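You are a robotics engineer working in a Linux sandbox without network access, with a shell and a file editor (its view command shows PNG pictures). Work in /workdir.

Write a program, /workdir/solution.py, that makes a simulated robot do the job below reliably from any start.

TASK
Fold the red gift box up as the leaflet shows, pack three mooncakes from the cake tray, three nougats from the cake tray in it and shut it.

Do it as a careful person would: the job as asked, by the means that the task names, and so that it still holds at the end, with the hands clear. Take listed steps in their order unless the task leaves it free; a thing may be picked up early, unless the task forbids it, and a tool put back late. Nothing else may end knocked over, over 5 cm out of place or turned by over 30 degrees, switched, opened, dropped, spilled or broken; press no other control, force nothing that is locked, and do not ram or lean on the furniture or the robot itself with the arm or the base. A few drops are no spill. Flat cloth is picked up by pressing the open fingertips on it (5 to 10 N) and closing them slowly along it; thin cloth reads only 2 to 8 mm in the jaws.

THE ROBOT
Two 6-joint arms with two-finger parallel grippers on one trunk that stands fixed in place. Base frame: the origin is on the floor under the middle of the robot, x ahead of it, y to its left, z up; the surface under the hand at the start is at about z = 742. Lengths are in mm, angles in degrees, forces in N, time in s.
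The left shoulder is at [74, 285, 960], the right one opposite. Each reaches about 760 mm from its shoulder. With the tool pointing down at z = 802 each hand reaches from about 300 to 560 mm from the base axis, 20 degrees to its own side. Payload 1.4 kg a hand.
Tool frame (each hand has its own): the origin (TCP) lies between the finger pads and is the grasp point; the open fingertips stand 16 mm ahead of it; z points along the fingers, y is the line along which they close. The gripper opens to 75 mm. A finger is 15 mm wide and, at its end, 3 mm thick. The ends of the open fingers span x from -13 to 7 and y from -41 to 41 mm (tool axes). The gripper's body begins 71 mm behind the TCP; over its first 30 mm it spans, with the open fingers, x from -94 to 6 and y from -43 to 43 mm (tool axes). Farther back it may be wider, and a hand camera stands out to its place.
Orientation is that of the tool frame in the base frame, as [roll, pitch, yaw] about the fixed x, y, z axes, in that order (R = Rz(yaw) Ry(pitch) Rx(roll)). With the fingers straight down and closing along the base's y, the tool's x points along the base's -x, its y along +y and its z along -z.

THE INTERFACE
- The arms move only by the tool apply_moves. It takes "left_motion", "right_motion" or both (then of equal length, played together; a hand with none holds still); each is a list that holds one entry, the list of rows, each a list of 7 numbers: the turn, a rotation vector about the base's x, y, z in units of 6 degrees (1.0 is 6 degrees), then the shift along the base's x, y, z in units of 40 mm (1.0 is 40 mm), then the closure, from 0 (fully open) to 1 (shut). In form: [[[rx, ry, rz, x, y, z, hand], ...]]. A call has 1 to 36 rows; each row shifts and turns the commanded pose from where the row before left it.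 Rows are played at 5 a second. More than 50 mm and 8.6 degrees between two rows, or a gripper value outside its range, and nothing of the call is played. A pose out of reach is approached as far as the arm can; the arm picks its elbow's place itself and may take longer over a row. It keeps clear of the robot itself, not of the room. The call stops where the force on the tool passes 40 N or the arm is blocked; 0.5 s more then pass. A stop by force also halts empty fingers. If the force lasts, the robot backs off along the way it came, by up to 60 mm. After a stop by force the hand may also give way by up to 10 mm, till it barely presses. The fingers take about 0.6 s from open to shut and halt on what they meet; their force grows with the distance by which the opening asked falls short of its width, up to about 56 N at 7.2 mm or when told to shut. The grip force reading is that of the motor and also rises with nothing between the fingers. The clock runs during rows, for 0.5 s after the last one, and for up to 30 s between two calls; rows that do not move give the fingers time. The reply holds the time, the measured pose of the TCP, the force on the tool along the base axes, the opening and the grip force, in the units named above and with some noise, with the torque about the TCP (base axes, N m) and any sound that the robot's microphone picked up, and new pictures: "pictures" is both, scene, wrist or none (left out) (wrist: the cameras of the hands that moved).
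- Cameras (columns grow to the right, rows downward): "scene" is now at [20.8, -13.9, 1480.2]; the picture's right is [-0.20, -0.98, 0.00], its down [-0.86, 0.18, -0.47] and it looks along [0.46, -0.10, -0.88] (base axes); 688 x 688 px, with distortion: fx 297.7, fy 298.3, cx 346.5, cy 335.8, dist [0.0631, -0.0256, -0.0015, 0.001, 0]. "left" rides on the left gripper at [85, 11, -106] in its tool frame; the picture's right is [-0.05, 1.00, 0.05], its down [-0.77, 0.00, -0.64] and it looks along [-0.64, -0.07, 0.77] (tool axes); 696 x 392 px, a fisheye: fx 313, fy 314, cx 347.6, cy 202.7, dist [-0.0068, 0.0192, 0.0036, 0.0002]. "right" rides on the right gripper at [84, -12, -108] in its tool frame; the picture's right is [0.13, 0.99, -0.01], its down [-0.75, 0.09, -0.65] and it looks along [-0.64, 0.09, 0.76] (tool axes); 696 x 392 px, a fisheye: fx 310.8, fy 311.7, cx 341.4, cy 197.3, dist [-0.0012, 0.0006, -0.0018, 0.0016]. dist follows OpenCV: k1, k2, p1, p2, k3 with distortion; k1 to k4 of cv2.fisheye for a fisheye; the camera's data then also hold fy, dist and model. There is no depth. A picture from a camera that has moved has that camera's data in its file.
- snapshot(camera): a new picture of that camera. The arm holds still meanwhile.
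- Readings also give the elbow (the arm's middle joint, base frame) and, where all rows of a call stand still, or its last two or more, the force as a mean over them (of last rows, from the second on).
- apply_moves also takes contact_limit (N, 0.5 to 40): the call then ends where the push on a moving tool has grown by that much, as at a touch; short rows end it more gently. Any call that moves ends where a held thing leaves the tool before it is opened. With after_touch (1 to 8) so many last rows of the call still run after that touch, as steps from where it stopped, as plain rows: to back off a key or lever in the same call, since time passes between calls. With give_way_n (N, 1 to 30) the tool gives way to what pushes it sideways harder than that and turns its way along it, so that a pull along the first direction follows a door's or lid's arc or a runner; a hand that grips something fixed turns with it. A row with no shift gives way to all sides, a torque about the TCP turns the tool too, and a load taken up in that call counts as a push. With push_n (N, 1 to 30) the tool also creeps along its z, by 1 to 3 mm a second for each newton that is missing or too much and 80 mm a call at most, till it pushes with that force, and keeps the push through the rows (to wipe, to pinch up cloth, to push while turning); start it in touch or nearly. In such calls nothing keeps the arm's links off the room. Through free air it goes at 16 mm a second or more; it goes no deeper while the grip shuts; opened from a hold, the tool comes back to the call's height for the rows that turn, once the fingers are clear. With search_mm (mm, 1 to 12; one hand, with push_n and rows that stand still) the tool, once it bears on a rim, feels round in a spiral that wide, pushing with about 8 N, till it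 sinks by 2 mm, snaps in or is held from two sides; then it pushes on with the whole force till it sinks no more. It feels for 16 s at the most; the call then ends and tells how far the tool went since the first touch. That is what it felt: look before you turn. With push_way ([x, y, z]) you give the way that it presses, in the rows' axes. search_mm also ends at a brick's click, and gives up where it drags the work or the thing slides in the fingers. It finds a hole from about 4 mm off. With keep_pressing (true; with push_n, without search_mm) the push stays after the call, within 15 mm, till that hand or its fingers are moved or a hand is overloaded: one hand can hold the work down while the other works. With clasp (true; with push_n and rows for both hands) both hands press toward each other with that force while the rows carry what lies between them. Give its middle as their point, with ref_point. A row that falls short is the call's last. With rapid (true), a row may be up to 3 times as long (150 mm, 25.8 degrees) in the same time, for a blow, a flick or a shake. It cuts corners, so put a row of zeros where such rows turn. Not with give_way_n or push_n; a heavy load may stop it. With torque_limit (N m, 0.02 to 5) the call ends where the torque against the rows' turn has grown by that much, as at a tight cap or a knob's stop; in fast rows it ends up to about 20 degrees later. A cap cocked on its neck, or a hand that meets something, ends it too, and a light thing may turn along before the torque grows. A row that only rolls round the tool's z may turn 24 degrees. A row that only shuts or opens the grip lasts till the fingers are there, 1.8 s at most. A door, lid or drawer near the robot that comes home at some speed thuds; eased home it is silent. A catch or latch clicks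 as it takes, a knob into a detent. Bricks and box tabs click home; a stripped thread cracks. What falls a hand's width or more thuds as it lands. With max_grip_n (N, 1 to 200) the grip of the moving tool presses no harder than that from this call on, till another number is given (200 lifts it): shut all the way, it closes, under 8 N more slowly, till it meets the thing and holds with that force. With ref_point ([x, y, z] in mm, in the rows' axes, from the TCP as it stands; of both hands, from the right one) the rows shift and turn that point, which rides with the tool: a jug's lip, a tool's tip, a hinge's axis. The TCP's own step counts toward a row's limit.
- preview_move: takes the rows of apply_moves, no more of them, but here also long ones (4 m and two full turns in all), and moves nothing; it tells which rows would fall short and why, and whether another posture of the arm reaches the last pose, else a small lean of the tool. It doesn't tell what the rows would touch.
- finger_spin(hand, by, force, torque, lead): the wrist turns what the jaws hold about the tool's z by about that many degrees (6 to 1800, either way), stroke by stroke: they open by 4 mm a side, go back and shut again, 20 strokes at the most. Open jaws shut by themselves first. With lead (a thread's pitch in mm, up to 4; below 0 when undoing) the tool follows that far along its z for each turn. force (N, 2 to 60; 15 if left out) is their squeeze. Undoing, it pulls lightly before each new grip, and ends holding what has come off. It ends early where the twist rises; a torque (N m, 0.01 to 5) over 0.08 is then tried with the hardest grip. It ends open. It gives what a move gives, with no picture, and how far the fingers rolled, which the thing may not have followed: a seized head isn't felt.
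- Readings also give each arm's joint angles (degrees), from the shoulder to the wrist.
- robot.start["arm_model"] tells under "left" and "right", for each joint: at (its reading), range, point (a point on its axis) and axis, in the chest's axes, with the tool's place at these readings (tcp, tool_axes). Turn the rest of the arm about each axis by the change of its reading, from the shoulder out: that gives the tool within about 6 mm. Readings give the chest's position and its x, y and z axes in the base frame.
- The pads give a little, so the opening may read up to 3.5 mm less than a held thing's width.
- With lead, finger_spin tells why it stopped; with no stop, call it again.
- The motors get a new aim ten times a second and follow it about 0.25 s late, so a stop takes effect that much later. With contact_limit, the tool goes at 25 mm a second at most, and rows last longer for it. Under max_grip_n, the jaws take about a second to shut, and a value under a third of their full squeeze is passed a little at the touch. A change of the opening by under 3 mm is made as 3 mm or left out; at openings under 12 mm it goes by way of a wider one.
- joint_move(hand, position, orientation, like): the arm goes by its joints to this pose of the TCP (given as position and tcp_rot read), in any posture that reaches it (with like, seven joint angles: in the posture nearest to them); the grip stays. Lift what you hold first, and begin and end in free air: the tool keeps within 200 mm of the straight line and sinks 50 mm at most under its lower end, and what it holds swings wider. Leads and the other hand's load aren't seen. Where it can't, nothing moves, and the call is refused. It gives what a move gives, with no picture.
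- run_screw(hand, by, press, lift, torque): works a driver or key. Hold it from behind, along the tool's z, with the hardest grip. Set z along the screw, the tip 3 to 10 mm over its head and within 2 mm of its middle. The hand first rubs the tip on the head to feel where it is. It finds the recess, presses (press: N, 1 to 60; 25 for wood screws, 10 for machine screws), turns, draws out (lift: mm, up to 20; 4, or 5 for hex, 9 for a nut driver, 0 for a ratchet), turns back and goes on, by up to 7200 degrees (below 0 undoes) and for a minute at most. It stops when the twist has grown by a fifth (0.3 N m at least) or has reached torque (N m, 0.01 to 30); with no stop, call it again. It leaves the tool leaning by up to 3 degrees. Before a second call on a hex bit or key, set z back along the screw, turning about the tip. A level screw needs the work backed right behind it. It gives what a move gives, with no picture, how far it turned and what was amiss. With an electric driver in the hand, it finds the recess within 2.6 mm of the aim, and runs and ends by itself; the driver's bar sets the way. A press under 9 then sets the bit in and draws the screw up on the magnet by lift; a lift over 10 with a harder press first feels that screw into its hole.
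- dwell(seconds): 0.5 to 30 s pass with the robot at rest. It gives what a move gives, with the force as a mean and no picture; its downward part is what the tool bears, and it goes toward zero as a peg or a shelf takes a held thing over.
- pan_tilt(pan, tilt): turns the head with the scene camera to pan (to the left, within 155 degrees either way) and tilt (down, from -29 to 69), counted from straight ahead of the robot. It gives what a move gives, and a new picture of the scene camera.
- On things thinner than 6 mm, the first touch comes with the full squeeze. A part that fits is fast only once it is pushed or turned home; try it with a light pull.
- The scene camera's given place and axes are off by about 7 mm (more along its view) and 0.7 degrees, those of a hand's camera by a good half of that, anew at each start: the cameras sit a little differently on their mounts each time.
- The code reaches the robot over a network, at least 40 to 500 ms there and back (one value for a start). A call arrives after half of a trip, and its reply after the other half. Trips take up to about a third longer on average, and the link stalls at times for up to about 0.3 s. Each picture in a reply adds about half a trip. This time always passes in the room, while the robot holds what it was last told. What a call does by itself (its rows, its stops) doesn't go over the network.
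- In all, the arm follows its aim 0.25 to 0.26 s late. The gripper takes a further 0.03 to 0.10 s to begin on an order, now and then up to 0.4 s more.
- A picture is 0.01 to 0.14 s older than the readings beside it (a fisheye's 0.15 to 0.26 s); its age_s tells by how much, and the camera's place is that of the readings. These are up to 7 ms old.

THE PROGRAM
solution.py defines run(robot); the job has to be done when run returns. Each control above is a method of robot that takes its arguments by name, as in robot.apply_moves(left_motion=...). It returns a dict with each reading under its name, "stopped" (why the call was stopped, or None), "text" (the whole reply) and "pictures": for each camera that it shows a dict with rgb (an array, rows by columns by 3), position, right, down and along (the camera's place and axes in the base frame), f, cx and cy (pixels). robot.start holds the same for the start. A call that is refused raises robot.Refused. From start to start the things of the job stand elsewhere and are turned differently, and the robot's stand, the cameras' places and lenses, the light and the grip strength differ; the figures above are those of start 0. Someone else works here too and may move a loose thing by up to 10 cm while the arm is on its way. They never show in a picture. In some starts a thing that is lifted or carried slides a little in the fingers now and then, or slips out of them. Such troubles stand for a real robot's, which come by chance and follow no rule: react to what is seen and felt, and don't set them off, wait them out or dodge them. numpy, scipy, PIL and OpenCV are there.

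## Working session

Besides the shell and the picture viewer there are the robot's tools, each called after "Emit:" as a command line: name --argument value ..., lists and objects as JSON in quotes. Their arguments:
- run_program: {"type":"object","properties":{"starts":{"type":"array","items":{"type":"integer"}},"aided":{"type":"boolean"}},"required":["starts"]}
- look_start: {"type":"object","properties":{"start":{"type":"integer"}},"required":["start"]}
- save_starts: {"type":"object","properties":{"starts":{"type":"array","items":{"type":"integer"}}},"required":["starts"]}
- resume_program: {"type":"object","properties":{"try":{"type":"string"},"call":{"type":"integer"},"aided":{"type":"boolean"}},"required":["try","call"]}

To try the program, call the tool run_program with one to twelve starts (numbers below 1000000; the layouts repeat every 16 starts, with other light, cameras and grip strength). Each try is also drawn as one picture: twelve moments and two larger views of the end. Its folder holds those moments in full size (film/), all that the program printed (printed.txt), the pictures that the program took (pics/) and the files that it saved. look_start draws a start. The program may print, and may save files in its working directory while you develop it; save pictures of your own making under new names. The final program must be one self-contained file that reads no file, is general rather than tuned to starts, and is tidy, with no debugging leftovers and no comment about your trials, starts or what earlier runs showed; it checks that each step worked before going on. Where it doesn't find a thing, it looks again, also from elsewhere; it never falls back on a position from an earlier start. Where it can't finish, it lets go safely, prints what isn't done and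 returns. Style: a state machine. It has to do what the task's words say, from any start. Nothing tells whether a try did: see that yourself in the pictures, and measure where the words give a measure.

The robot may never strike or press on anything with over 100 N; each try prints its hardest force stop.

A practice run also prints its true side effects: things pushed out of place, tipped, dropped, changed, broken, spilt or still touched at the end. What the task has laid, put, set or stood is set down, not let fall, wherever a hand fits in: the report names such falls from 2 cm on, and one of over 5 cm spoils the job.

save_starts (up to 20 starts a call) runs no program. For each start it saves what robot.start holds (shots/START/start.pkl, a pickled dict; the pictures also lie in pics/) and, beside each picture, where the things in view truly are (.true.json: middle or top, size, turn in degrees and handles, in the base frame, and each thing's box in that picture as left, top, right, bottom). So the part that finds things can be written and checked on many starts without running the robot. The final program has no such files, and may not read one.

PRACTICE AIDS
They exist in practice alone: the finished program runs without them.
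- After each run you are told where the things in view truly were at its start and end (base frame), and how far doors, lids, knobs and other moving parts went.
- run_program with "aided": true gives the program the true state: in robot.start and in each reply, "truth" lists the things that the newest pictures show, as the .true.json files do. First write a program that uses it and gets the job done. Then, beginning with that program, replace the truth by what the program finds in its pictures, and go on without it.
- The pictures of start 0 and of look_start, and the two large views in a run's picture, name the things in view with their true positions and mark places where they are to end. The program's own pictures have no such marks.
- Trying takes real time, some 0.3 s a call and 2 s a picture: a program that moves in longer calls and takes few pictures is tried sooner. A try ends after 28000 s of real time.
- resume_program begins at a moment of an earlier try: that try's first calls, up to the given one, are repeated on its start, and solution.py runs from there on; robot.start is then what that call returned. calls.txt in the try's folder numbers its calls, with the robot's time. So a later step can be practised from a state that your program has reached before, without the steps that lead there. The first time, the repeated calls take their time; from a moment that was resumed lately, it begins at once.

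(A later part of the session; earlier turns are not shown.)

```bash
cd /workdir && wc -l src/*.py dev/*.py && cat src/a_geometry.py
```

```text
  268 src/a_geometry.py
  265 src/b_sight.py
   77 src/bb_things.py
  148 src/c_arms.py
  304 src/d_job.py
    9 dev/b.py
   26 dev/col.py
   19 dev/colfit.py
   16 dev/e1.py
    9 dev/e2.py
    6 dev/e3.py
   61 dev/e4.py
    2 dev/e5.py
   21 dev/e6.py
   38 dev/e7.py
   35 dev/fake.py
   16 dev/feas.py
   53 dev/fit0.py
   62 dev/harness.py
   91 dev/lib0.py
   11 dev/mk.py
   14 dev/ov.py
   30 dev/p.py
   18 dev/s.py
   19 dev/t.py
   24 dev/v.py
 1642 total
"""Fold a flat gift box as its leaflet shows, pack the cakes in it and shut it.

Lengths are in mm, angles in degrees and forces in N. Poses are 4 x 4 matrices;
the pose of a hand is that of the point midway between its fingertips.
"""
import re
from collections import namedtuple
from itertools import product

import cv2
import numpy as np
from scipy.optimize import least_squares
from scipy.spatial.transform import Rotation

# ---------------------------------------------------------------- geometry

X, Y, Z = np.eye(3)


def turn(axis, degrees):
    return cv2.Rodrigues(np.asarray(axis, float) * np.radians(degrees))[0]


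def frame(rotation=np.eye(3), origin=(0, 0, 0)):
    pose = np.eye(4)
    pose[:3, :3], pose[:3, 3] = rotation, origin
    return pose


def about(point, axis, degrees):
    rotation = turn(axis, degrees)
    return frame(rotation, point - rotation @ point)


def shifted(pose, shift):
    return frame(pose[:3, :3], pose[:3, 3] + shift)


def apply(pose, points):
    return np.asarray(points, float) @ pose[:3, :3].T + pose[:3, 3]


def between(start, end):
    """The turn (a rotation vector) and the shift from one pose to another."""
    rotation = Rotation.from_matrix(end[:3, :3] @ start[:3, :3].T)
    return rotation.as_rotvec(degrees=True), end[:3, 3] - start[:3, 3]


def length(vectors):
    return np.linalg.norm(vectors, axis=-1)


def unit(vectors):
    return vectors / np.maximum(length(vectors), 1e-9)[..., None]


def heading(degrees):
    return turn(Z, degrees) @ X


def bearing(vector):
    return np.degrees(np.arctan2(vector[1], vector[0]))


def wrapped(degrees, period=360):
    return (degrees + period / 2) % period - period / 2


# ---------------------------------------------------------------- the arms

HANDS = {"left": 1, "right": -1}
FOOT = {hand: np.array([60.0, 300 * side, 960]) for hand, side in HANDS.items()}
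TIP = frame(origin=(2, 0, 16))
JOINT_RANGE = np.array([[-148, 173], [-88, 118], [14, 175], [-88, 88], [2, 178], [-118, 118]])
JOINT_STIFFNESS = np.array([310, 310, 310, 9.4, 9.4, 9.4]) * 1000 * np.pi / 180  # N mm per degree


def attitude(yaw, pitch=0, roll=0):
    """Fingers down with the camera trailing behind `yaw`; pitch points them ahead, roll to the left."""
    return turn(Z, yaw) @ turn(Y, -pitch) @ turn(X, roll) @ np.diag([-1.0, 1, -1])


def azimuth(hand, point):
    return bearing(point - FOOT[hand])


class Posture:
    """The joints of an arm that put its fingertips at a pose."""

    def __init__(self, hand, pose):
        side, foot, tool = HANDS[hand], FOOT[hand], pose[:3, :3]
        wrist = apply(pose, (-46, 0, -182.5))
        aim = azimuth(hand, wrist)
        out, across = heading(aim), heading(aim + 90)
        link = unit(tool[:, 2] - across * (tool[:, 2] @ across))
        shoulder, knuckle = foot + 20 * out, wrist - 74 * link
        span = knuckle - shoulder
        stretch = (span @ span - 264 ** 2 - 252.2 ** 2) / (2 * 264 * 252.2)
        bend = np.arccos(np.clip(stretch, -1, 1))
        lift = np.arctan2(span @ out, span[2]) - np.arctan2(252.2 * np.sin(bend), 264 + 252.2 * np.cos(bend))
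        elbow = shoulder + 264 * (out * np.sin(lift) + Z * np.cos(lift))
        slope = np.arctan2(link @ out, link[2]) % (2 * np.pi)
        swing = np.cross(across, link)
        spin = np.arctan2(np.cross(swing, tool[:, 0]) @ tool[:, 2], swing @ tool[:, 0])
        lift, bend, slope, lean, spin = np.degrees([lift, bend, slope, np.arcsin(tool[:, 2] @ across), spin])
        self.angles = np.array([-side * aim, lift, bend + 13.8, slope - lift - bend - 13.8,
                                90 + side * lean, -side * spin])
        self.margin = -90 * stretch if stretch > 1 else np.min([self.angles - JOINT_RANGE[:, 0],
                                                                JOINT_RANGE[:, 1] - self.angles])
        self.pose = pose
        self.points = np.array([foot, shoulder, elbow, knuckle, wrist, wrist])
        self.axes = np.array([Z, across, across, across, swing, tool[:, 2]])

    def displacement(self, offsets):
        """The motion of the hand when each joint turns by its offset."""
        return np.linalg.multi_dot([about(*joint) for joint in zip(self.points, self.axes, offsets)])

    def torques(self, point, force):
        return (np.cross(point - self.points, force) * self.axes).sum(1)

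    def led(self, force):
        """The pose to ask of the soft joints so that the fingertips push with a force."""
        return self.displacement(self.torques(self.pose[:3, 3], force) / JOINT_STIFFNESS) @ self.pose

    def weight(self):
        """The torque of the arm's own weight on each joint, in N m."""
        hand = self.torques(apply(self.pose, (-35, 0, -110)), -10 * Z)
        wrist = self.torques(self.points[3], -10 * Z) * [1, 1, 1, 0, 0, 0]
        elbow = self.torques(self.points[2], -12 * Z) * [1, 1, 0, 0, 0, 0]
        return (hand + wrist + elbow) / 1000

    def balls(self, opening):
        """Balls (x, y, z, radius) that cover fingers, hand, camera, wrist, forearm and upper arm, in this order."""
        half = opening / 2
        pair = np.array([(0, half + 2, -8, 8), (-10, half + 2, -28, 14), (-12, half + 6, -55, 18),
                         (-45, half + 6, -65, 18), (-17, max(22, half), -85, 24), (-70, max(22, half), -85, 24)])
        hand = np.r_[np.stack([pair, pair * (1, -1, 1, 1)], 1).reshape(-1, 4),
                     [(-46, 0, -120, 33), (-46, 0, -150, 33), (25, 0, -135, 16), (85, 0, -128, 26)]]
        shoulder, elbow, knuckle, wrist = self.points[1:5]
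        arm = np.r_[[wrist - 66 * self.axes[4], wrist, (wrist + knuckle) / 2],
                    np.linspace(knuckle, elbow + 40 * Z, 7), np.linspace(elbow, shoulder, 7)[:5]]
        radii = [39, 40, 46, 48, 42, 40, 42, 52, 62, 62] + [55] * 5
        return np.r_[np.c_[apply(self.pose, hand[:, :3]), hand[:, 3]], np.c_[arm, radii]]


def gap(balls, others):
    return (length(balls[:, None, :3] - others[:, :3]) - balls[:, None, 3] - others[:, 3]).min(initial=99)


def deck_gap(balls):
    """The room between an arm and the deck on which the arms stand."""
    return (np.hypot(np.maximum(balls[:, 0] - 150, 0), np.maximum(balls[:, 2] - 895, 0)) - balls[:, 3]).min()


# ---------------------------------------------------------------- the box

# The flat blank in the box frame: the origin is in the middle of the floor, x points to the
# right side and y to the lid. The first two corners of an outline are the ends of its crease.
CARD = 3.0
Panel = namedtuple("Panel", "parent corners hinge outward")


def make_panels():
    outlines = {
        "floor": (None, [(-101.5, -86.5), (101.5, -86.5), (101.5, 86.7), (-101.5, 86.7)]),
        "front wall": ("floor", [(-103, -86.5), (103, -86.5), (103, -139.6), (-103, -139.6)]),
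        "wall top": ("front wall", [(-100, -139.6), (100, -139.6), (100, -146.4), (-100, -146.4)]),
        "inner wall": ("wall top", [(-99, -146.4), (99, -146.4), (96.5, -196), (-96.5, -196)]),
        "back wall": ("floor", [(-103, 86.7), (103, 86.7), (103, 140), (-103, 140)]),
        "lid": ("back wall", [(-97, 140), (97, 140), (97, 303), (-97, 303)]),
        "lid flap": ("lid", [(-90, 303), (90, 303), (80, 347), (-80, 347)]),
    }
    ear = np.array([(104, 83.3), (152.5, 83.3), (152.5, 122.5), (142.5, 142.5), (104, 142.5)])
    wall = np.array([(101.5, -84), (101.5, 84), (154.5, 84), (154.5, -84)])
    wing = np.array([(97, 295.5), (97, 146.5), (112, 155), (126, 171), (141, 196), (141, 279)])
    for side, sign in (("left", -1), ("right", 1)):
        outlines[side + " side"] = ("floor", wall * (sign, 1))
        outlines[side + " front ear"] = (side + " side", ear * (sign, -1))
        outlines[side + " back ear"] = (side + " side", ear * (sign, 1))
        outlines[side + " lid wing"] = ("lid", wing * (sign, 1))
    panels = {}
    for name, (parent, outline) in outlines.items():
        corners = np.c_[outline, np.zeros(len(outline))]
        hinge = corners[:2].mean(0)
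        normal = unit(np.cross(corners[1] - corners[0], Z))
        panels[name] = Panel(parent, corners, hinge, normal * np.sign(normal @ (corners[2] - hinge)))
    return panels


PANELS = make_panels()
FOLDS = list(PANELS)[1:]


def panel_poses(box, angles):
    """For each panel, the pose that takes the flat blank to where that panel is."""
    poses = {"floor": box}
    for name in FOLDS:
        parent, _, hinge, outward = PANELS[name]
        poses[name] = poses[parent] @ about(hinge, np.cross(outward, Z), angles[name])
    return poses


def carried_by(fold, name):
    return name is not None and (name == fold or carried_by(fold, PANELS[name].parent))


def borders(corners):
    """The start, the end and the outward normal of each border of a convex outline."""
    ends = np.roll(corners, -1, 0)
    normals = unit(np.cross(ends - corners, Z))
    return corners, ends, normals * np.sign(normals[0] @ (corners[0] - corners.mean(0)))


def make_marks():
    """Points along all borders: their panel, place and outward normal, and whether the card is cut there."""
    marks = []
    for index, (name, panel) in enumerate(PANELS.items()):
        creases = [other.hinge for key, other in PANELS.items() if name in (key, other.parent)]
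        for start, end, normal in zip(*borders(panel.corners)):
            cut = all(abs((hinge - start) @ normal) > 1 for hinge in creases)
            for share in np.linspace(0, 1, int(length(end - start) / 5) + 2)[1:-1]:
                marks.append((index, start + share * (end - start), normal, cut))
    return [np.array(column) for column in zip(*marks)]


MARK_PANEL, MARK_PLACE, MARK_NORMAL, MARK_CUT = make_marks()
BORDERS = [borders(panel.corners) for panel in PANELS.values()]
OUTLINE = np.concatenate([panel.corners for panel in PANELS.values()])
CARRIES = np.array([[carried_by(fold, name) for fold in FOLDS] for name in PANELS])


def standing(poses):
    """Small balls all over those panels that stand up from the table."""
    points = []
    for index, pose in enumerate(poses.values()):
        rim = MARK_PLACE[MARK_PANEL == index]
        points += [apply(pose, rim.mean(0) + share * (rim[::step] - rim.mean(0))) for share, step in ((1, 3), (0.65, 9), (0.3, 20))]
    points = np.concatenate(points)
    points = points[points[:, 2] > poses["floor"][2, 3] + 10]
    return np.c_[points, np.full(len(points), CARD)]


class Crease:
    """A crease in the room, with the ways in which its panel points and moves at each angle."""

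    def __init__(self, poses, name):
        panel = PANELS[name]
        pose = poses[panel.parent]
        self.middle = apply(pose, panel.hinge)
        self.flat, self.normal = pose[:3, :3] @ panel.outward, pose[:3, 2]
        self.axis = np.cross(self.flat, self.normal)
        self.span = length(panel.corners[1] - panel.corners[0])
        depths = (panel.corners - panel.hinge) @ panel.outward
        self.depth = depths.max()
        rim = (apply(pose, panel.corners[depths > self.depth - 1]) - self.middle) @ self.axis
        self.places = np.linspace(rim.min() + 18, rim.max() - 18, 5)  # along the cut edge opposite

    def radial(self, angle):
        return turn(self.axis, angle) @ self.flat

    def onward(self, angle):
        return self.radial(angle + 90)

    def push(self, angle, radius):
        """The force that bends the crease this far."""
        return self.onward(angle) * 0.014 * self.span * (11 + angle - 0.6 * max(angle - 35, 0)) / radius
```

```bash
cd /workdir && cat src/b_sight.py
```

```text
# ---------------------------------------------------------------- seeing

TABLE_HEIGHT = 742.0


def table_grid(height, step, x_range=(100, 900), y_range=(-700, 900)):
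    x, y = np.meshgrid(np.arange(*x_range, step), np.arange(*y_range, step), indexing="ij")
    return np.stack([x, y, np.full(x.shape, height)], -1)


def disc(radius):
    return cv2.getStructuringElement(cv2.MORPH_ELLIPSE, (2 * radius + 1,) * 2)


def sample(image, pixels):
    pixels = np.clip(pixels, -9, 9999).astype(np.float32)
    return cv2.remap(image, pixels[..., 0], pixels[..., 1], cv2.INTER_LINEAR)


class View:
    """One picture, with the postures in which the arms were read."""

    def __init__(self, camera, picture, postures):
        self.camera, self.picture, self.postures = camera, picture, postures
        axes = Rotation.from_matrix(np.column_stack([picture[key] for key in ("right", "down", "along")]))
        self.pose = self.given = frame(axes.as_matrix(), picture["position"])
        self.rgb = cv2.GaussianBlur(np.asarray(picture["rgb"], np.float32), (0, 0), 0.7)
        red, green = self.rgb[..., 0], self.rgb[..., 1]
        self.redness = (red - green) / (red + green + 30)
        dark = ((self.rgb.max(2) < 100) & (red - green < 22)).astype(np.uint8)
        hidden = cv2.dilate(cv2.erode(dark, disc(2 if camera == "scene" else 4)), disc(4 if camera == "scene" else 8))
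        if camera == "scene":
            for posture in postures.values():
                for point in np.concatenate([np.linspace(*posture.points[i:i + 2], 12) for i in (1, 2)]):
                    radius = 55 * picture["f"] / ((point - self.pose[:3, 3]) @ self.pose[:3, 2])
                    centre = np.clip(self.project(point + 25 * Z), -999, 1999)
                    cv2.circle(hidden, centre.astype(int).tolist(), int(abs(radius)), 1, -1)
        self.clear = 1 - hidden.astype(np.float32)

    def project(self, points):
        x, y, z = np.moveaxis((points - self.pose[:3, 3]) @ self.pose[:3, :3], -1, 0)
        lens = self.picture
        k = lens["dist"]
        if lens["model"] == "fisheye":
            radius = np.hypot(x, y) + 1e-9
            angle = np.minimum(np.arctan2(radius, z), 1.6)
            scale = angle * np.polyval([*k[::-1], 1], angle ** 2) / radius
            u, v = x * scale, y * scale
        else:
            x, y = x / z, y / z
            square = np.minimum(x * x + y * y, 3)
            scale = np.polyval([k[4], k[1], k[0], 1], square)
            u = x * scale + 2 * k[2] * x * y + k[3] * (square + 2 * x * x)
            v = y * scale + 2 * k[3] * x * y + k[2] * (square + 2 * y * y)
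        return np.stack([lens["cx"] + lens["f"] * u, lens["cy"] + lens["fy"] * v], -1)

    def fingertip(self, tip, root):
        """The pixel of the dark fingertip that is expected at `tip`."""
        tip, root = self.project(np.array([tip, root]))
        grid = tip + np.stack(np.meshgrid(*[np.arange(-80, 80, 0.4)] * 2), -1)
        dark = (sample(self.rgb, grid).max(2) < 95).astype(np.uint8)
        labels = cv2.connectedComponents(cv2.morphologyEx(dark, cv2.MORPH_OPEN, disc(3)))[1]
        pixels = grid[labels == np.bincount(labels[(length(grid - root) < 15) & (labels > 0)], minlength=1).argmax()]
        ahead = pixels @ unit(tip - root)
        return pixels[ahead > ahead.max() - 1.5].mean(0) + 0.7 * unit(tip - root)

    def flat_blank(self):
        """The pose of the flat blank, and the share of it that is seen."""
        grid = table_grid(TABLE_HEIGHT, 4)
        red = (sample(self.redness, self.project(grid)) > 0.17).astype(np.float32)
        matches = []
        for yaw in range(-180, 180, 3):
            stencil = np.zeros((201, 201), np.float32)
            for panel in PANELS.values():
                corners = (panel.corners @ turn(Z, yaw).T)[:, 1::-1] / 4 + 100
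                cv2.fillConvexPoly(stencil, corners.round().astype(np.int32), 1)
            share = cv2.filter2D(red, -1, stencil / stencil.sum(), borderType=cv2.BORDER_CONSTANT)
            matches.append((frame(turn(Z, yaw), grid.reshape(-1, 3)[share.argmax()]), share.max()))
        return max(matches, key=lambda match: match[1])

    def cover(self, poses, names):
        """The pixels that these panels cover."""
        mask = np.zeros(self.redness.shape, np.uint8)
        for name in names:
            outline = self.project(apply(poses[name], MARK_PLACE[MARK_PANEL == list(PANELS).index(name)]))
            cv2.fillPoly(mask, [outline.round().astype(np.int32)], 1)
        return mask

    def edges(self, poses, marks=slice(None)):
        """Those marks at which red should end in this picture: panel, point, pixel, direction and scale."""
        stack = np.array(list(poses.values()))
        panel, eye = MARK_PANEL[marks], self.pose[:3, 3]
        rotation = stack[panel, :3, :3]
        points = np.einsum("nij,nj->ni", rotation, MARK_PLACE[marks]) + stack[panel, :3, 3]
        outward, face = np.einsum("nij,nj->ni", rotation, MARK_NORMAL[marks]), rotation[:, :, 2]
        sight = unit(eye - points)
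        facing = (face * sight).sum(1)
        points = points + face * np.sign(facing)[:, None] * CARD / 2
        pixels, along, beyond = self.project(np.array([points, points + np.cross(face, outward), points + outward]))
        across = unit(along - pixels)[:, ::-1] * (1, -1)
        across *= np.sign((across * (beyond - pixels)).sum(1))[:, None]
        scale = self.picture["f"] / length(eye - points)
        covered, backed = np.zeros((2, len(points)), bool)
        for index, (pose, (starts, _, normals)) in enumerate(zip(stack, BORDERS)):
            origin = (eye - pose[:3, 3]) @ pose[:3, :3]
            rays = np.array([points - eye, points + 4 * outward - eye]) @ pose[:3, :3]
            share = -origin[2] / (rays[..., 2] + 1e-9)
            outside = ((origin + share[..., None] * rays) @ normals.T - (starts * normals).sum(1)).max(2)
            met = (share > 0) & (panel != index)
            covered |= met[0] & (outside[0] < 3) & (share[0] < 1)
            backed |= met[1] & (outside[1] < 1)
        cut_shows = MARK_CUT[marks] & ((outward * sight).sum(1) * CARD * scale > 0.7) & (points[:, 2] > stack[0, 2, 3] + 8)
        keep = ~covered & (~backed | cut_shows) & (abs(facing) > 0.12) & (sample(self.clear, pixels[None])[0] > 0.99)
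        return panel[keep], points[keep], pixels[keep], across[keep], scale[keep]

    def steps(self, pixels, across, offsets):
        """How sharply red ends at each offset from each pixel."""
        line = pixels[:, None] + offsets[..., None] * across[:, None]
        before, after = line - 1.2 * across[:, None], line + 1.2 * across[:, None]
        inside = sample(self.redness, before)
        return (inside - sample(self.redness, after)) * (inside > 0.12) * (sample(self.clear, after) > 0.99)


class Belief:
    """A Kalman filter over the box's pose and creases and over the errors of arms and cameras."""

    SPREAD = {
        "box": [30, 30, 10, 5],
        "folds": [0.2] * len(FOLDS),
        "scene": [5, 5, 9, 0.7, 0.7, 0.7],
        **{hand: [1.0, 1.0, 1.0, 2.5, 2.5, 2.5] for hand in HANDS},
        **{hand + " sag": [0.01, 0.1, 0.1, 0.7, 0.7, 0.01] for hand in HANDS},
        **{hand + " camera": [0.4, 0.4, 0.4, 0.4, 0.4, 0.4] for hand in HANDS},
    }
    PLAY = np.array([0.15, 0.1, 0.1, 0.4, 0.4, 0.4])

    def __init__(self):
        ends = np.cumsum([len(spread) for spread in self.SPREAD.values()])
        self.slot = {key: np.arange(end - len(self.SPREAD[key]), end) for key, end in zip(self.SPREAD, ends)}
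        self.mean = np.zeros(ends[-1])
        self.covariance = np.diag(np.concatenate(list(self.SPREAD.values())) ** 2.0)
        self.mount = {}

    @property
    def box(self):
        *origin, yaw = self.mean[self.slot["box"]]
        return frame(turn(Z, yaw), origin)

    @property
    def angles(self):
        return dict(zip(FOLDS, self.mean[self.slot["folds"]]))

    def poses(self, angles=()):
        return panel_poses(self.box, {**self.angles, **dict(angles)})

    def expect_box(self, pose, spread):
        slot = self.slot["box"][[0, 1, 3]]
        self.mean[slot] = *pose[:2, 3], bearing(pose[:, 0])
        self.covariance[slot, slot] += (spread * np.array([1, 1, 0.4])) ** 2

    def expect_fold(self, name, angle, spread=6):
        index = self.slot["folds"][FOLDS.index(name)]
        self.mean[index] = angle
        self.covariance[index, :] = self.covariance[:, index] = 0
        self.covariance[index, index] = spread ** 2

    def arm_error(self, hand, posture, play=0):
        """The motion from where a hand is read to where it is."""
        sag = self.mean[self.slot[hand + " sag"]] * posture.weight()
        return posture.displacement(self.mean[self.slot[hand]] + sag + play)

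    def find_mount(self, view):
        """Find how a hand camera sits from its open fingertips; tell whether they were seen."""
        hand = view.postures[view.camera].pose
        tips, roots = np.array([[(2, y, -1.8) for y in (-38.7, 38.7)], [(-3, y, -30) for y in (-41, 41)]])
        seen = [view.fingertip(*apply(hand, pair)) for pair in zip(tips, roots)]
        fit = least_squares(lambda shift: (view.project(apply(hand, tips - shift)) - seen).ravel(), np.zeros(3))
        if length(fit.x) < 20 and abs(fit.fun).max() < 1.5:
            self.mount[view.camera] = fit.x
        return view.camera in self.mount

    def place(self, view, play=0):
        """Put a view's camera where it is believed to be."""
        if view.camera == "scene":
            error, anchor = self.mean[self.slot["scene"]], view.given
            view.anchor = view.pose = anchor @ frame(turn(error[3:], 1), error[:3])
        else:
            error, posture = self.mean[self.slot[view.camera + " camera"]], view.postures[view.camera]
            view.anchor = self.arm_error(view.camera, posture, play) @ posture.pose
            mount = frame(turn(error[3:], 1), error[:3] + self.mount[view.camera])
            view.pose = view.anchor @ mount @ np.linalg.inv(posture.pose) @ view.given
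        return view

    def find_fold(self, views, name, angles):
        """Set a crease to that of the angles at which the box's outline fits the pictures best."""
        moving = [other for other in PANELS if carried_by(name, other)]
        trials = [self.poses({name: angle}) for angle in angles]
        scores = -1.5 * abs(angles - self.angles[name])
        for view in map(self.place, views):
            free = 1 - cv2.dilate(view.cover(trials[0], set(PANELS) - set(moving)), disc(2))
            votes = np.clip((view.redness - 0.14) * 15, -1, 1) * view.clear * free
            pixel = length(apply(trials[0][name], PANELS[name].hinge) - view.pose[:3, 3]) / view.picture["f"]
            scores += [(votes * view.cover(poses, moving)).sum() * pixel ** 2 for poses in trials]
        self.scores = scores
        self.expect_fold(name, angles[scores.argmax()])

    def sensitivity(self, view, poses, edges):
        """How far each edge moves in a picture with each number of the state, and with the joints' play."""
        panel, points, pixels, across, _ = edges
        shift = ((view.project(points + 0.1 * np.eye(3)[:, None]) - pixels) * across).sum(2).T * 10

        def turning(centres, axes):
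            return np.radians(np.cross(points, shift) @ axes.T + shift @ np.cross(centres, axes).T)

        rows, play = np.zeros((len(points), len(self.mean))), np.zeros((len(points), 6))
        rows[:, self.slot["box"]] = np.c_[shift, turning(self.box[:3, 3], Z[None])]
        hinges = np.array([apply(poses[name], PANELS[name].hinge) for name in FOLDS])
        axes = np.array([poses[name][:3, :3] @ np.cross(PANELS[name].outward, Z) for name in FOLDS])
        rows[:, self.slot["folds"]] = turning(hinges, axes) * CARRIES[panel]
        camera = -np.c_[shift @ view.anchor[:3, :3], turning(view.anchor[:3, 3], view.anchor[:3, :3].T)]
        if view.camera == "scene":
            rows[:, self.slot["scene"]] = camera
        else:
            posture = view.postures[view.camera]
            play = -turning(posture.points, posture.axes)
            rows[:, self.slot[view.camera]] = play
            rows[:, self.slot[view.camera + " sag"]] = play * posture.weight()
            rows[:, self.slot[view.camera + " camera"]] = camera
        return rows, play

    def update(self, views):
        """Fit the model's edges to pictures, searching ever more narrowly."""
        size = len(self.mean)
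        prior = np.r_[self.mean, np.zeros(6 * len(views))]
        spread = np.diag(np.r_[np.zeros(size), np.tile(self.PLAY ** 2, len(views))])
        spread[:size, :size] = self.covariance
        state, stiffness = prior.copy(), np.linalg.inv(spread)
        for width in (2.5, 1.8, 1.2, 0.8, 0.5, 0.3, 0.15, 0, 0):
            poses = self.poses()
            information, pull = stiffness.copy(), stiffness @ (prior - state)
            for number, view in enumerate(views):
                own = slice(size + 6 * number, size + 6 * number + 6)
                edges = self.place(view, state[own]).edges(poses)
                _, _, pixels, across, scale = edges
                view.agreement = 0
                if len(pixels) < 10:
                    continue
                rows = np.zeros((len(pixels), len(state)))
                rows[:, :size], rows[:, own] = self.sensitivity(view, poses, edges)
                reach = np.clip(width * np.sqrt(((rows @ spread) * rows).sum(1)), 2 + scale, 60)
                shares = np.linspace(-1, 1, 81)
                steps = view.steps(pixels, across, reach[:, None] * shares)
                best = (steps / (1 + shares ** 2)).argmax(1)
                found = (steps.max(1) > 0.05) & (abs(shares[best]) < 1)
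                miss = reach * shares[best]
                weight = found / (1 + (3 * shares[best]) ** 2) / (4 + 4 * scale ** 2 + reach ** 2 / 4)
                information += (rows.T * weight) @ rows
                pull += rows.T @ (weight * miss)
                view.agreement = found.mean()
            state += np.linalg.solve(information, pull)
            self.mean = state[:size].copy()
        self.covariance = np.linalg.inv(information)[:size, :size]
        self.play = state[size:]
```

```bash
cd /workdir && cat src/c_arms.py src/bb_things.py
```

```text
# ---------------------------------------------------------------- moving

OPEN = 75.0
Goal = namedtuple("Goal", "pose opening force", defaults=(None, np.zeros(3)))


class Trouble(Exception):
    """A step did not go as planned."""


def other(hand):
    return "right" if hand == "left" else "left"


def leaning(hand, point, degrees, toward=0):
    """The turn that tilts downward fingers away from their arm's foot, or `toward` degrees left of that."""
    return turn(heading(azimuth(hand, point) + toward - 90), degrees)


def within_reach(hand, pose):
    """The pose, with the fingers leaning outward as far as the arm needs."""
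    for _ in range(15):
        posture = Posture(hand, pose)
        if posture.angles[2] > 30 and posture.angles[3] < 80:
            break
        pose = about(pose[:3, 3], posture.axes[1], -3) @ pose
    return pose


def raised(goal, height):
    return goal._replace(pose=shifted(goal.pose, height * Z))


class Arms:
    """Moves the hands to true poses, and leads the soft joints so that they give a wanted force."""

    def __init__(self, robot, belief):
        self.robot, self.belief, self.reading = robot, belief, robot.start
        self.command = {hand: self.read(hand) for hand in HANDS}
        self.opening = {hand: self.width(hand) for hand in HANDS}

    def read(self, hand):
        rotation = Rotation.from_euler("xyz", self.reading[hand + "_tcp_rot"], degrees=True)
        return frame(rotation.as_matrix(), self.reading[hand + "_position"]) @ TIP

    def pose(self, hand):
        return self.belief.arm_error(hand, Posture(hand, self.read(hand))) @ self.read(hand)

    def tip(self, hand):
        return self.pose(hand)[:3, 3]

    def width(self, hand):
        return self.reading[hand + "_gripper_width"]

    def force(self, hand):
        return np.array(self.reading[hand + "_contact_force"])

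    def aim(self, hand, goal):
        pose = goal.pose
        for _ in range(2):
            pose = np.linalg.inv(self.belief.arm_error(hand, Posture(hand, pose))) @ goal.pose
        return Posture(hand, pose).led(goal.force)

    def move(self, step=40.0, settle=0, options=(), **paths):
        """Take hands through lists of goals, `step` mm a row; tell why that was stopped, if it was."""
        track = {hand: [(self.command[hand], self.opening[hand])] for hand in paths}
        for goals in zip(*paths.values()):
            legs = {hand: between(track[hand][-1][0], self.aim(hand, goal)) for hand, goal in zip(paths, goals)}
            count = int(max(max(length(spin) / 8, length(shift) / step) for spin, shift in legs.values())) + 1
            for (hand, (spin, shift)), goal in zip(legs.items(), goals):
                pose, opening = track[hand][-1]
                change = 0 if goal.opening is None else goal.opening - opening
                track[hand] += [(frame(turn(spin, share) @ pose[:3, :3], pose[:3, 3] + share * shift),
                                 opening + share * change) for share in np.arange(1, count + 1) / count]
        for points in track.values():
            points += points[-1:] * settle
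        for first in range(0, len(points) - 1, 36):
            parts = {hand: points[first:first + 37] for hand, points in track.items()}
            motions = {hand + "_motion": [list(map(self.row, part, part[1:]))] for hand, part in parts.items()}
            self.reading = self.robot.apply_moves(**motions, **dict(options))
            short = {hand: int(row) for hand, row in re.findall(r"(\w+) hand out of reach.*?row (\d+)", self.reading["text"])}
            for hand, part in parts.items():
                self.command[hand], self.opening[hand] = part[min(short.values(), default=-1) - (hand in short)]
            if self.reading["stopped"] and not short:
                self.command = {hand: self.read(hand) for hand in HANDS}
            if self.reading["stopped"] or short:
                raise Trouble(self.reading["stopped"] or "a hand fell short of its goal")

    @staticmethod
    def row(start, end):
        spin, shift = between(*(pose @ np.linalg.inv(TIP) for pose, _ in (start, end)))
        return np.r_[spin / 6, shift / 40, np.clip(1 - end[1] / OPEN, 0, 1)].tolist()

    def route(self, hand, goal, height):
        """Goals that take a hand up to a height, across, and down; it turns at the end that is on its own side."""
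        start, end = (within_reach(hand, shifted(pose, Z * max(height - pose[2, 3], 0)))
                      for pose in (self.pose(hand), goal.pose))
        yaws = [bearing(posture.axes[1]) - 90 + HANDS[hand] * posture.angles[5]
                for posture in (Posture(hand, start), Posture(hand, end))]
        lean, shift = between(*(frame(turn(Z, -yaw) @ pose[:3, :3], pose[:3, 3]) for yaw, pose in zip(yaws, (start, end))))
        goals = []
        for share in np.linspace(0, 1, 9):
            turned = np.clip(2 * share - (shift[1] * HANDS[hand] > 0), 0, 1)
            spin = turn(Z, np.interp(turned, (0, 1), yaws)) @ turn(lean, turned) @ turn(Z, -yaws[0])
            pose = within_reach(hand, frame(spin @ start[:3, :3], start[:3, 3] + share * shift))
            if 0 < share < 1:
                pose = shifted(pose, X * max(20 - deck_gap(Posture(hand, pose).balls(OPEN)), 0))
            goals.append(Goal(pose, np.interp(share, (0, 1), (self.opening[hand], goal.opening))))
        return goals + [goal]

    def travel(self, height, **goals):
        """Take hands over a height to their goals; one waits where it would come near the other."""
        routes = {hand: [Goal(self.pose(hand), self.opening[hand])] for hand in HANDS}
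        for hand, goal in goals.items():
            routes[hand] += self.route(hand, goal, height)
        left, right = ([Posture(hand, goal.pose).balls(goal.opening) for goal in routes[hand]] for hand in HANDS)
        timings = {(0, 0): (25, [])}
        for i, j in list(np.ndindex(len(left), len(right)))[1:]:
            room, steps = max((timings[key] for key in ((i - 1, j - 1), (i - 1, j), (i, j - 1)) if key in timings),
                              key=lambda timing: timing[0] - 0.5 * len(timing[1]))
            timings[i, j] = min(room, gap(left[i], right[j])), steps + [dict(left=i, right=j)]
        self.move(48, 1, **{hand: [routes[hand][step[hand]] for step in timings[i, j][1]] for hand in goals})
        for hand in goals:  # rows are relative, so in free air their sum is drawn toward the reading
            spin, shift = between(self.command[hand], self.read(hand))
            lost = length(spin) > 2.5 or length(shift) > 10
            self.command[hand] = self.read(hand) if lost else shifted(self.command[hand], 0.25 * shift)

    def touch(self, **goals):
        """Lower hands through their goals until they bear on something; tell how far above the goals that is."""
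        self.move(8, **{hand: [Goal(shifted(goal.pose, 3 * Z))] for hand, goal in goals.items()})
        friction, heights = {hand: np.clip(self.force(hand)[2], 0, 6) for hand in goals}, {}
        for height in np.arange(1, -16, -1.5):
            self.move(**{hand: [Goal(shifted(goals[hand].pose, height * Z), None, -2 * Z)] for hand in goals.keys() - heights})
            for hand in goals.keys() - heights:
                if self.force(hand)[2] > friction[hand] + 4:
                    heights[hand] = self.tip(hand)[2] - goals[hand].pose[2, 3]
            if len(heights) == len(goals):
                return heights
        raise Trouble("the fingertips found nothing to bear on")

    def wait(self, seconds):
        self.reading = self.robot.dwell(seconds=seconds)

    def view(self, camera):
        picture = self.robot.snapshot(camera=camera)["pictures"][camera]
        return View(camera, picture, {hand: Posture(hand, self.read(hand)) for hand in HANDS})


# ---------------------------------------------------------------- cakes, tray and table

KINDS = ("mooncake", "nougat")
CAKE_HEIGHT = 20.5
TRAY_FLOOR = 4.0
Cake = namedtuple("Cake", "kind foot yaw size match")


def climb(score, start, spread, count=400, rounds=9):
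    """The numbers near `start` that score best, and their score: the best of each round seed the next."""
    random = np.random.default_rng(0)
    trials = start + spread * random.uniform(-1, 1, (3 * count, len(start)))
    for number in range(rounds):
        scores = score(trials)
        best = trials[np.argsort(-scores)[:count // 16]]
        trials = np.r_[best, random.choice(best, count) + spread * 0.25 * 0.65 ** number * random.normal(size=(count, len(start)))]
    return best[0], scores.max()


def make_wrapper():
    """Points on a cake of size one, with their normals and areas; the band on its top counts against its colour."""
    steps = (np.arange(9) - 4) / 9
    patches = [((x, y, 1), Z, (1 if x < 0.3 else -0.4) / 81) for x in steps for y in steps]
    for normal in (X, Y, -X, -Y):
        patches += [(normal / 2 + step * np.cross(normal, Z) + level * Z, normal, 0.43 / 36)
                    for step in steps for level in (np.arange(4) + 0.5) / 4]
    return [np.array(column, float) for column in zip(*patches)]


WRAPPER_PLACE, WRAPPER_NORMAL, WRAPPER_AREA = make_wrapper()


def cake_colour(view, kind):
    """For each pixel, from 1 where it has the colour of this kind of cake to -1 where it has not."""
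    pale = view.rgb[view.rgb.min(2) > np.maximum(0.7 * view.rgb.max(2), 90)]
    white = np.median(np.r_[pale, [(128, 128, 128)]], 0)
    red, green, blue = np.moveaxis(view.rgb * (white.mean() / white), -1, 0)
    if kind == "mooncake":
        colour = (np.minimum(red, green) - blue) / (np.maximum(red, green) + 20) - 0.26
    else:
        colour = 1.8 * (green - np.maximum(red, blue)) / (green + 20) - 0.19
    return (np.clip(colour * 10, -1, 1) * np.maximum(view.clear, colour > 0)).astype(np.float32)


def fit_cake(views, colours, guess, spread):
    """The cake near a guess that fits the pictures best."""
    def score(trials):
        turns = Rotation.from_euler("z", trials[:, 2:3], degrees=True).as_matrix().transpose(0, 2, 1)
        sizes, total = trials[:, 3], 0
        points = (WRAPPER_PLACE @ turns) * np.c_[sizes, sizes, np.full(len(sizes), CAKE_HEIGHT)][:, None]
        points += np.c_[trials[:, :2], np.full(len(sizes), guess.foot[2])][:, None]
        for view, colour in zip(views, colours):
            shown = np.maximum(WRAPPER_NORMAL @ turns @ unit(view.pose[:3, 3] - guess.foot), 0) * WRAPPER_AREA
            total += (sample(colour, view.project(points)) * shown).sum(1) * (sizes / 48) ** 2
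        return total / len(views) - 0.02 * np.maximum(abs(sizes - 48) - 5, 0) ** 2

    (x, y, yaw, size), match = climb(score, np.r_[guess.foot[:2], 0, 48], np.array([spread, spread, 180, 5]))
    return Cake(guess.kind, np.array([x, y, guess.foot[2]]), yaw, size, match)


def find_cakes(view, floor):
    """The cakes that a picture shows, best first: patches of their colour that are as large as a cake and no larger."""
    grid = table_grid(floor + CAKE_HEIGHT, 4)
    cakes = []
    for kind in KINDS:
        colour = cake_colour(view, kind)
        patch = (sample(colour, view.project(grid)) > 0).astype(np.float32)
        for _ in range(6):
            fill = cv2.blur(patch, (9, 9)) - 0.8 * cv2.blur(patch, (25, 25))
            place = grid.reshape(-1, 3)[fill.argmax()] - CAKE_HEIGHT * Z
            if fill.max() < 0.3:
                break
            cakes.append(fit_cake([view], [colour], Cake(kind, place, 0, 48, 0), 12))
            patch[length(grid - CAKE_HEIGHT * Z - cakes[-1].foot) < 36] = 0
    return sorted(cakes, key=lambda cake: -cake.match)
```

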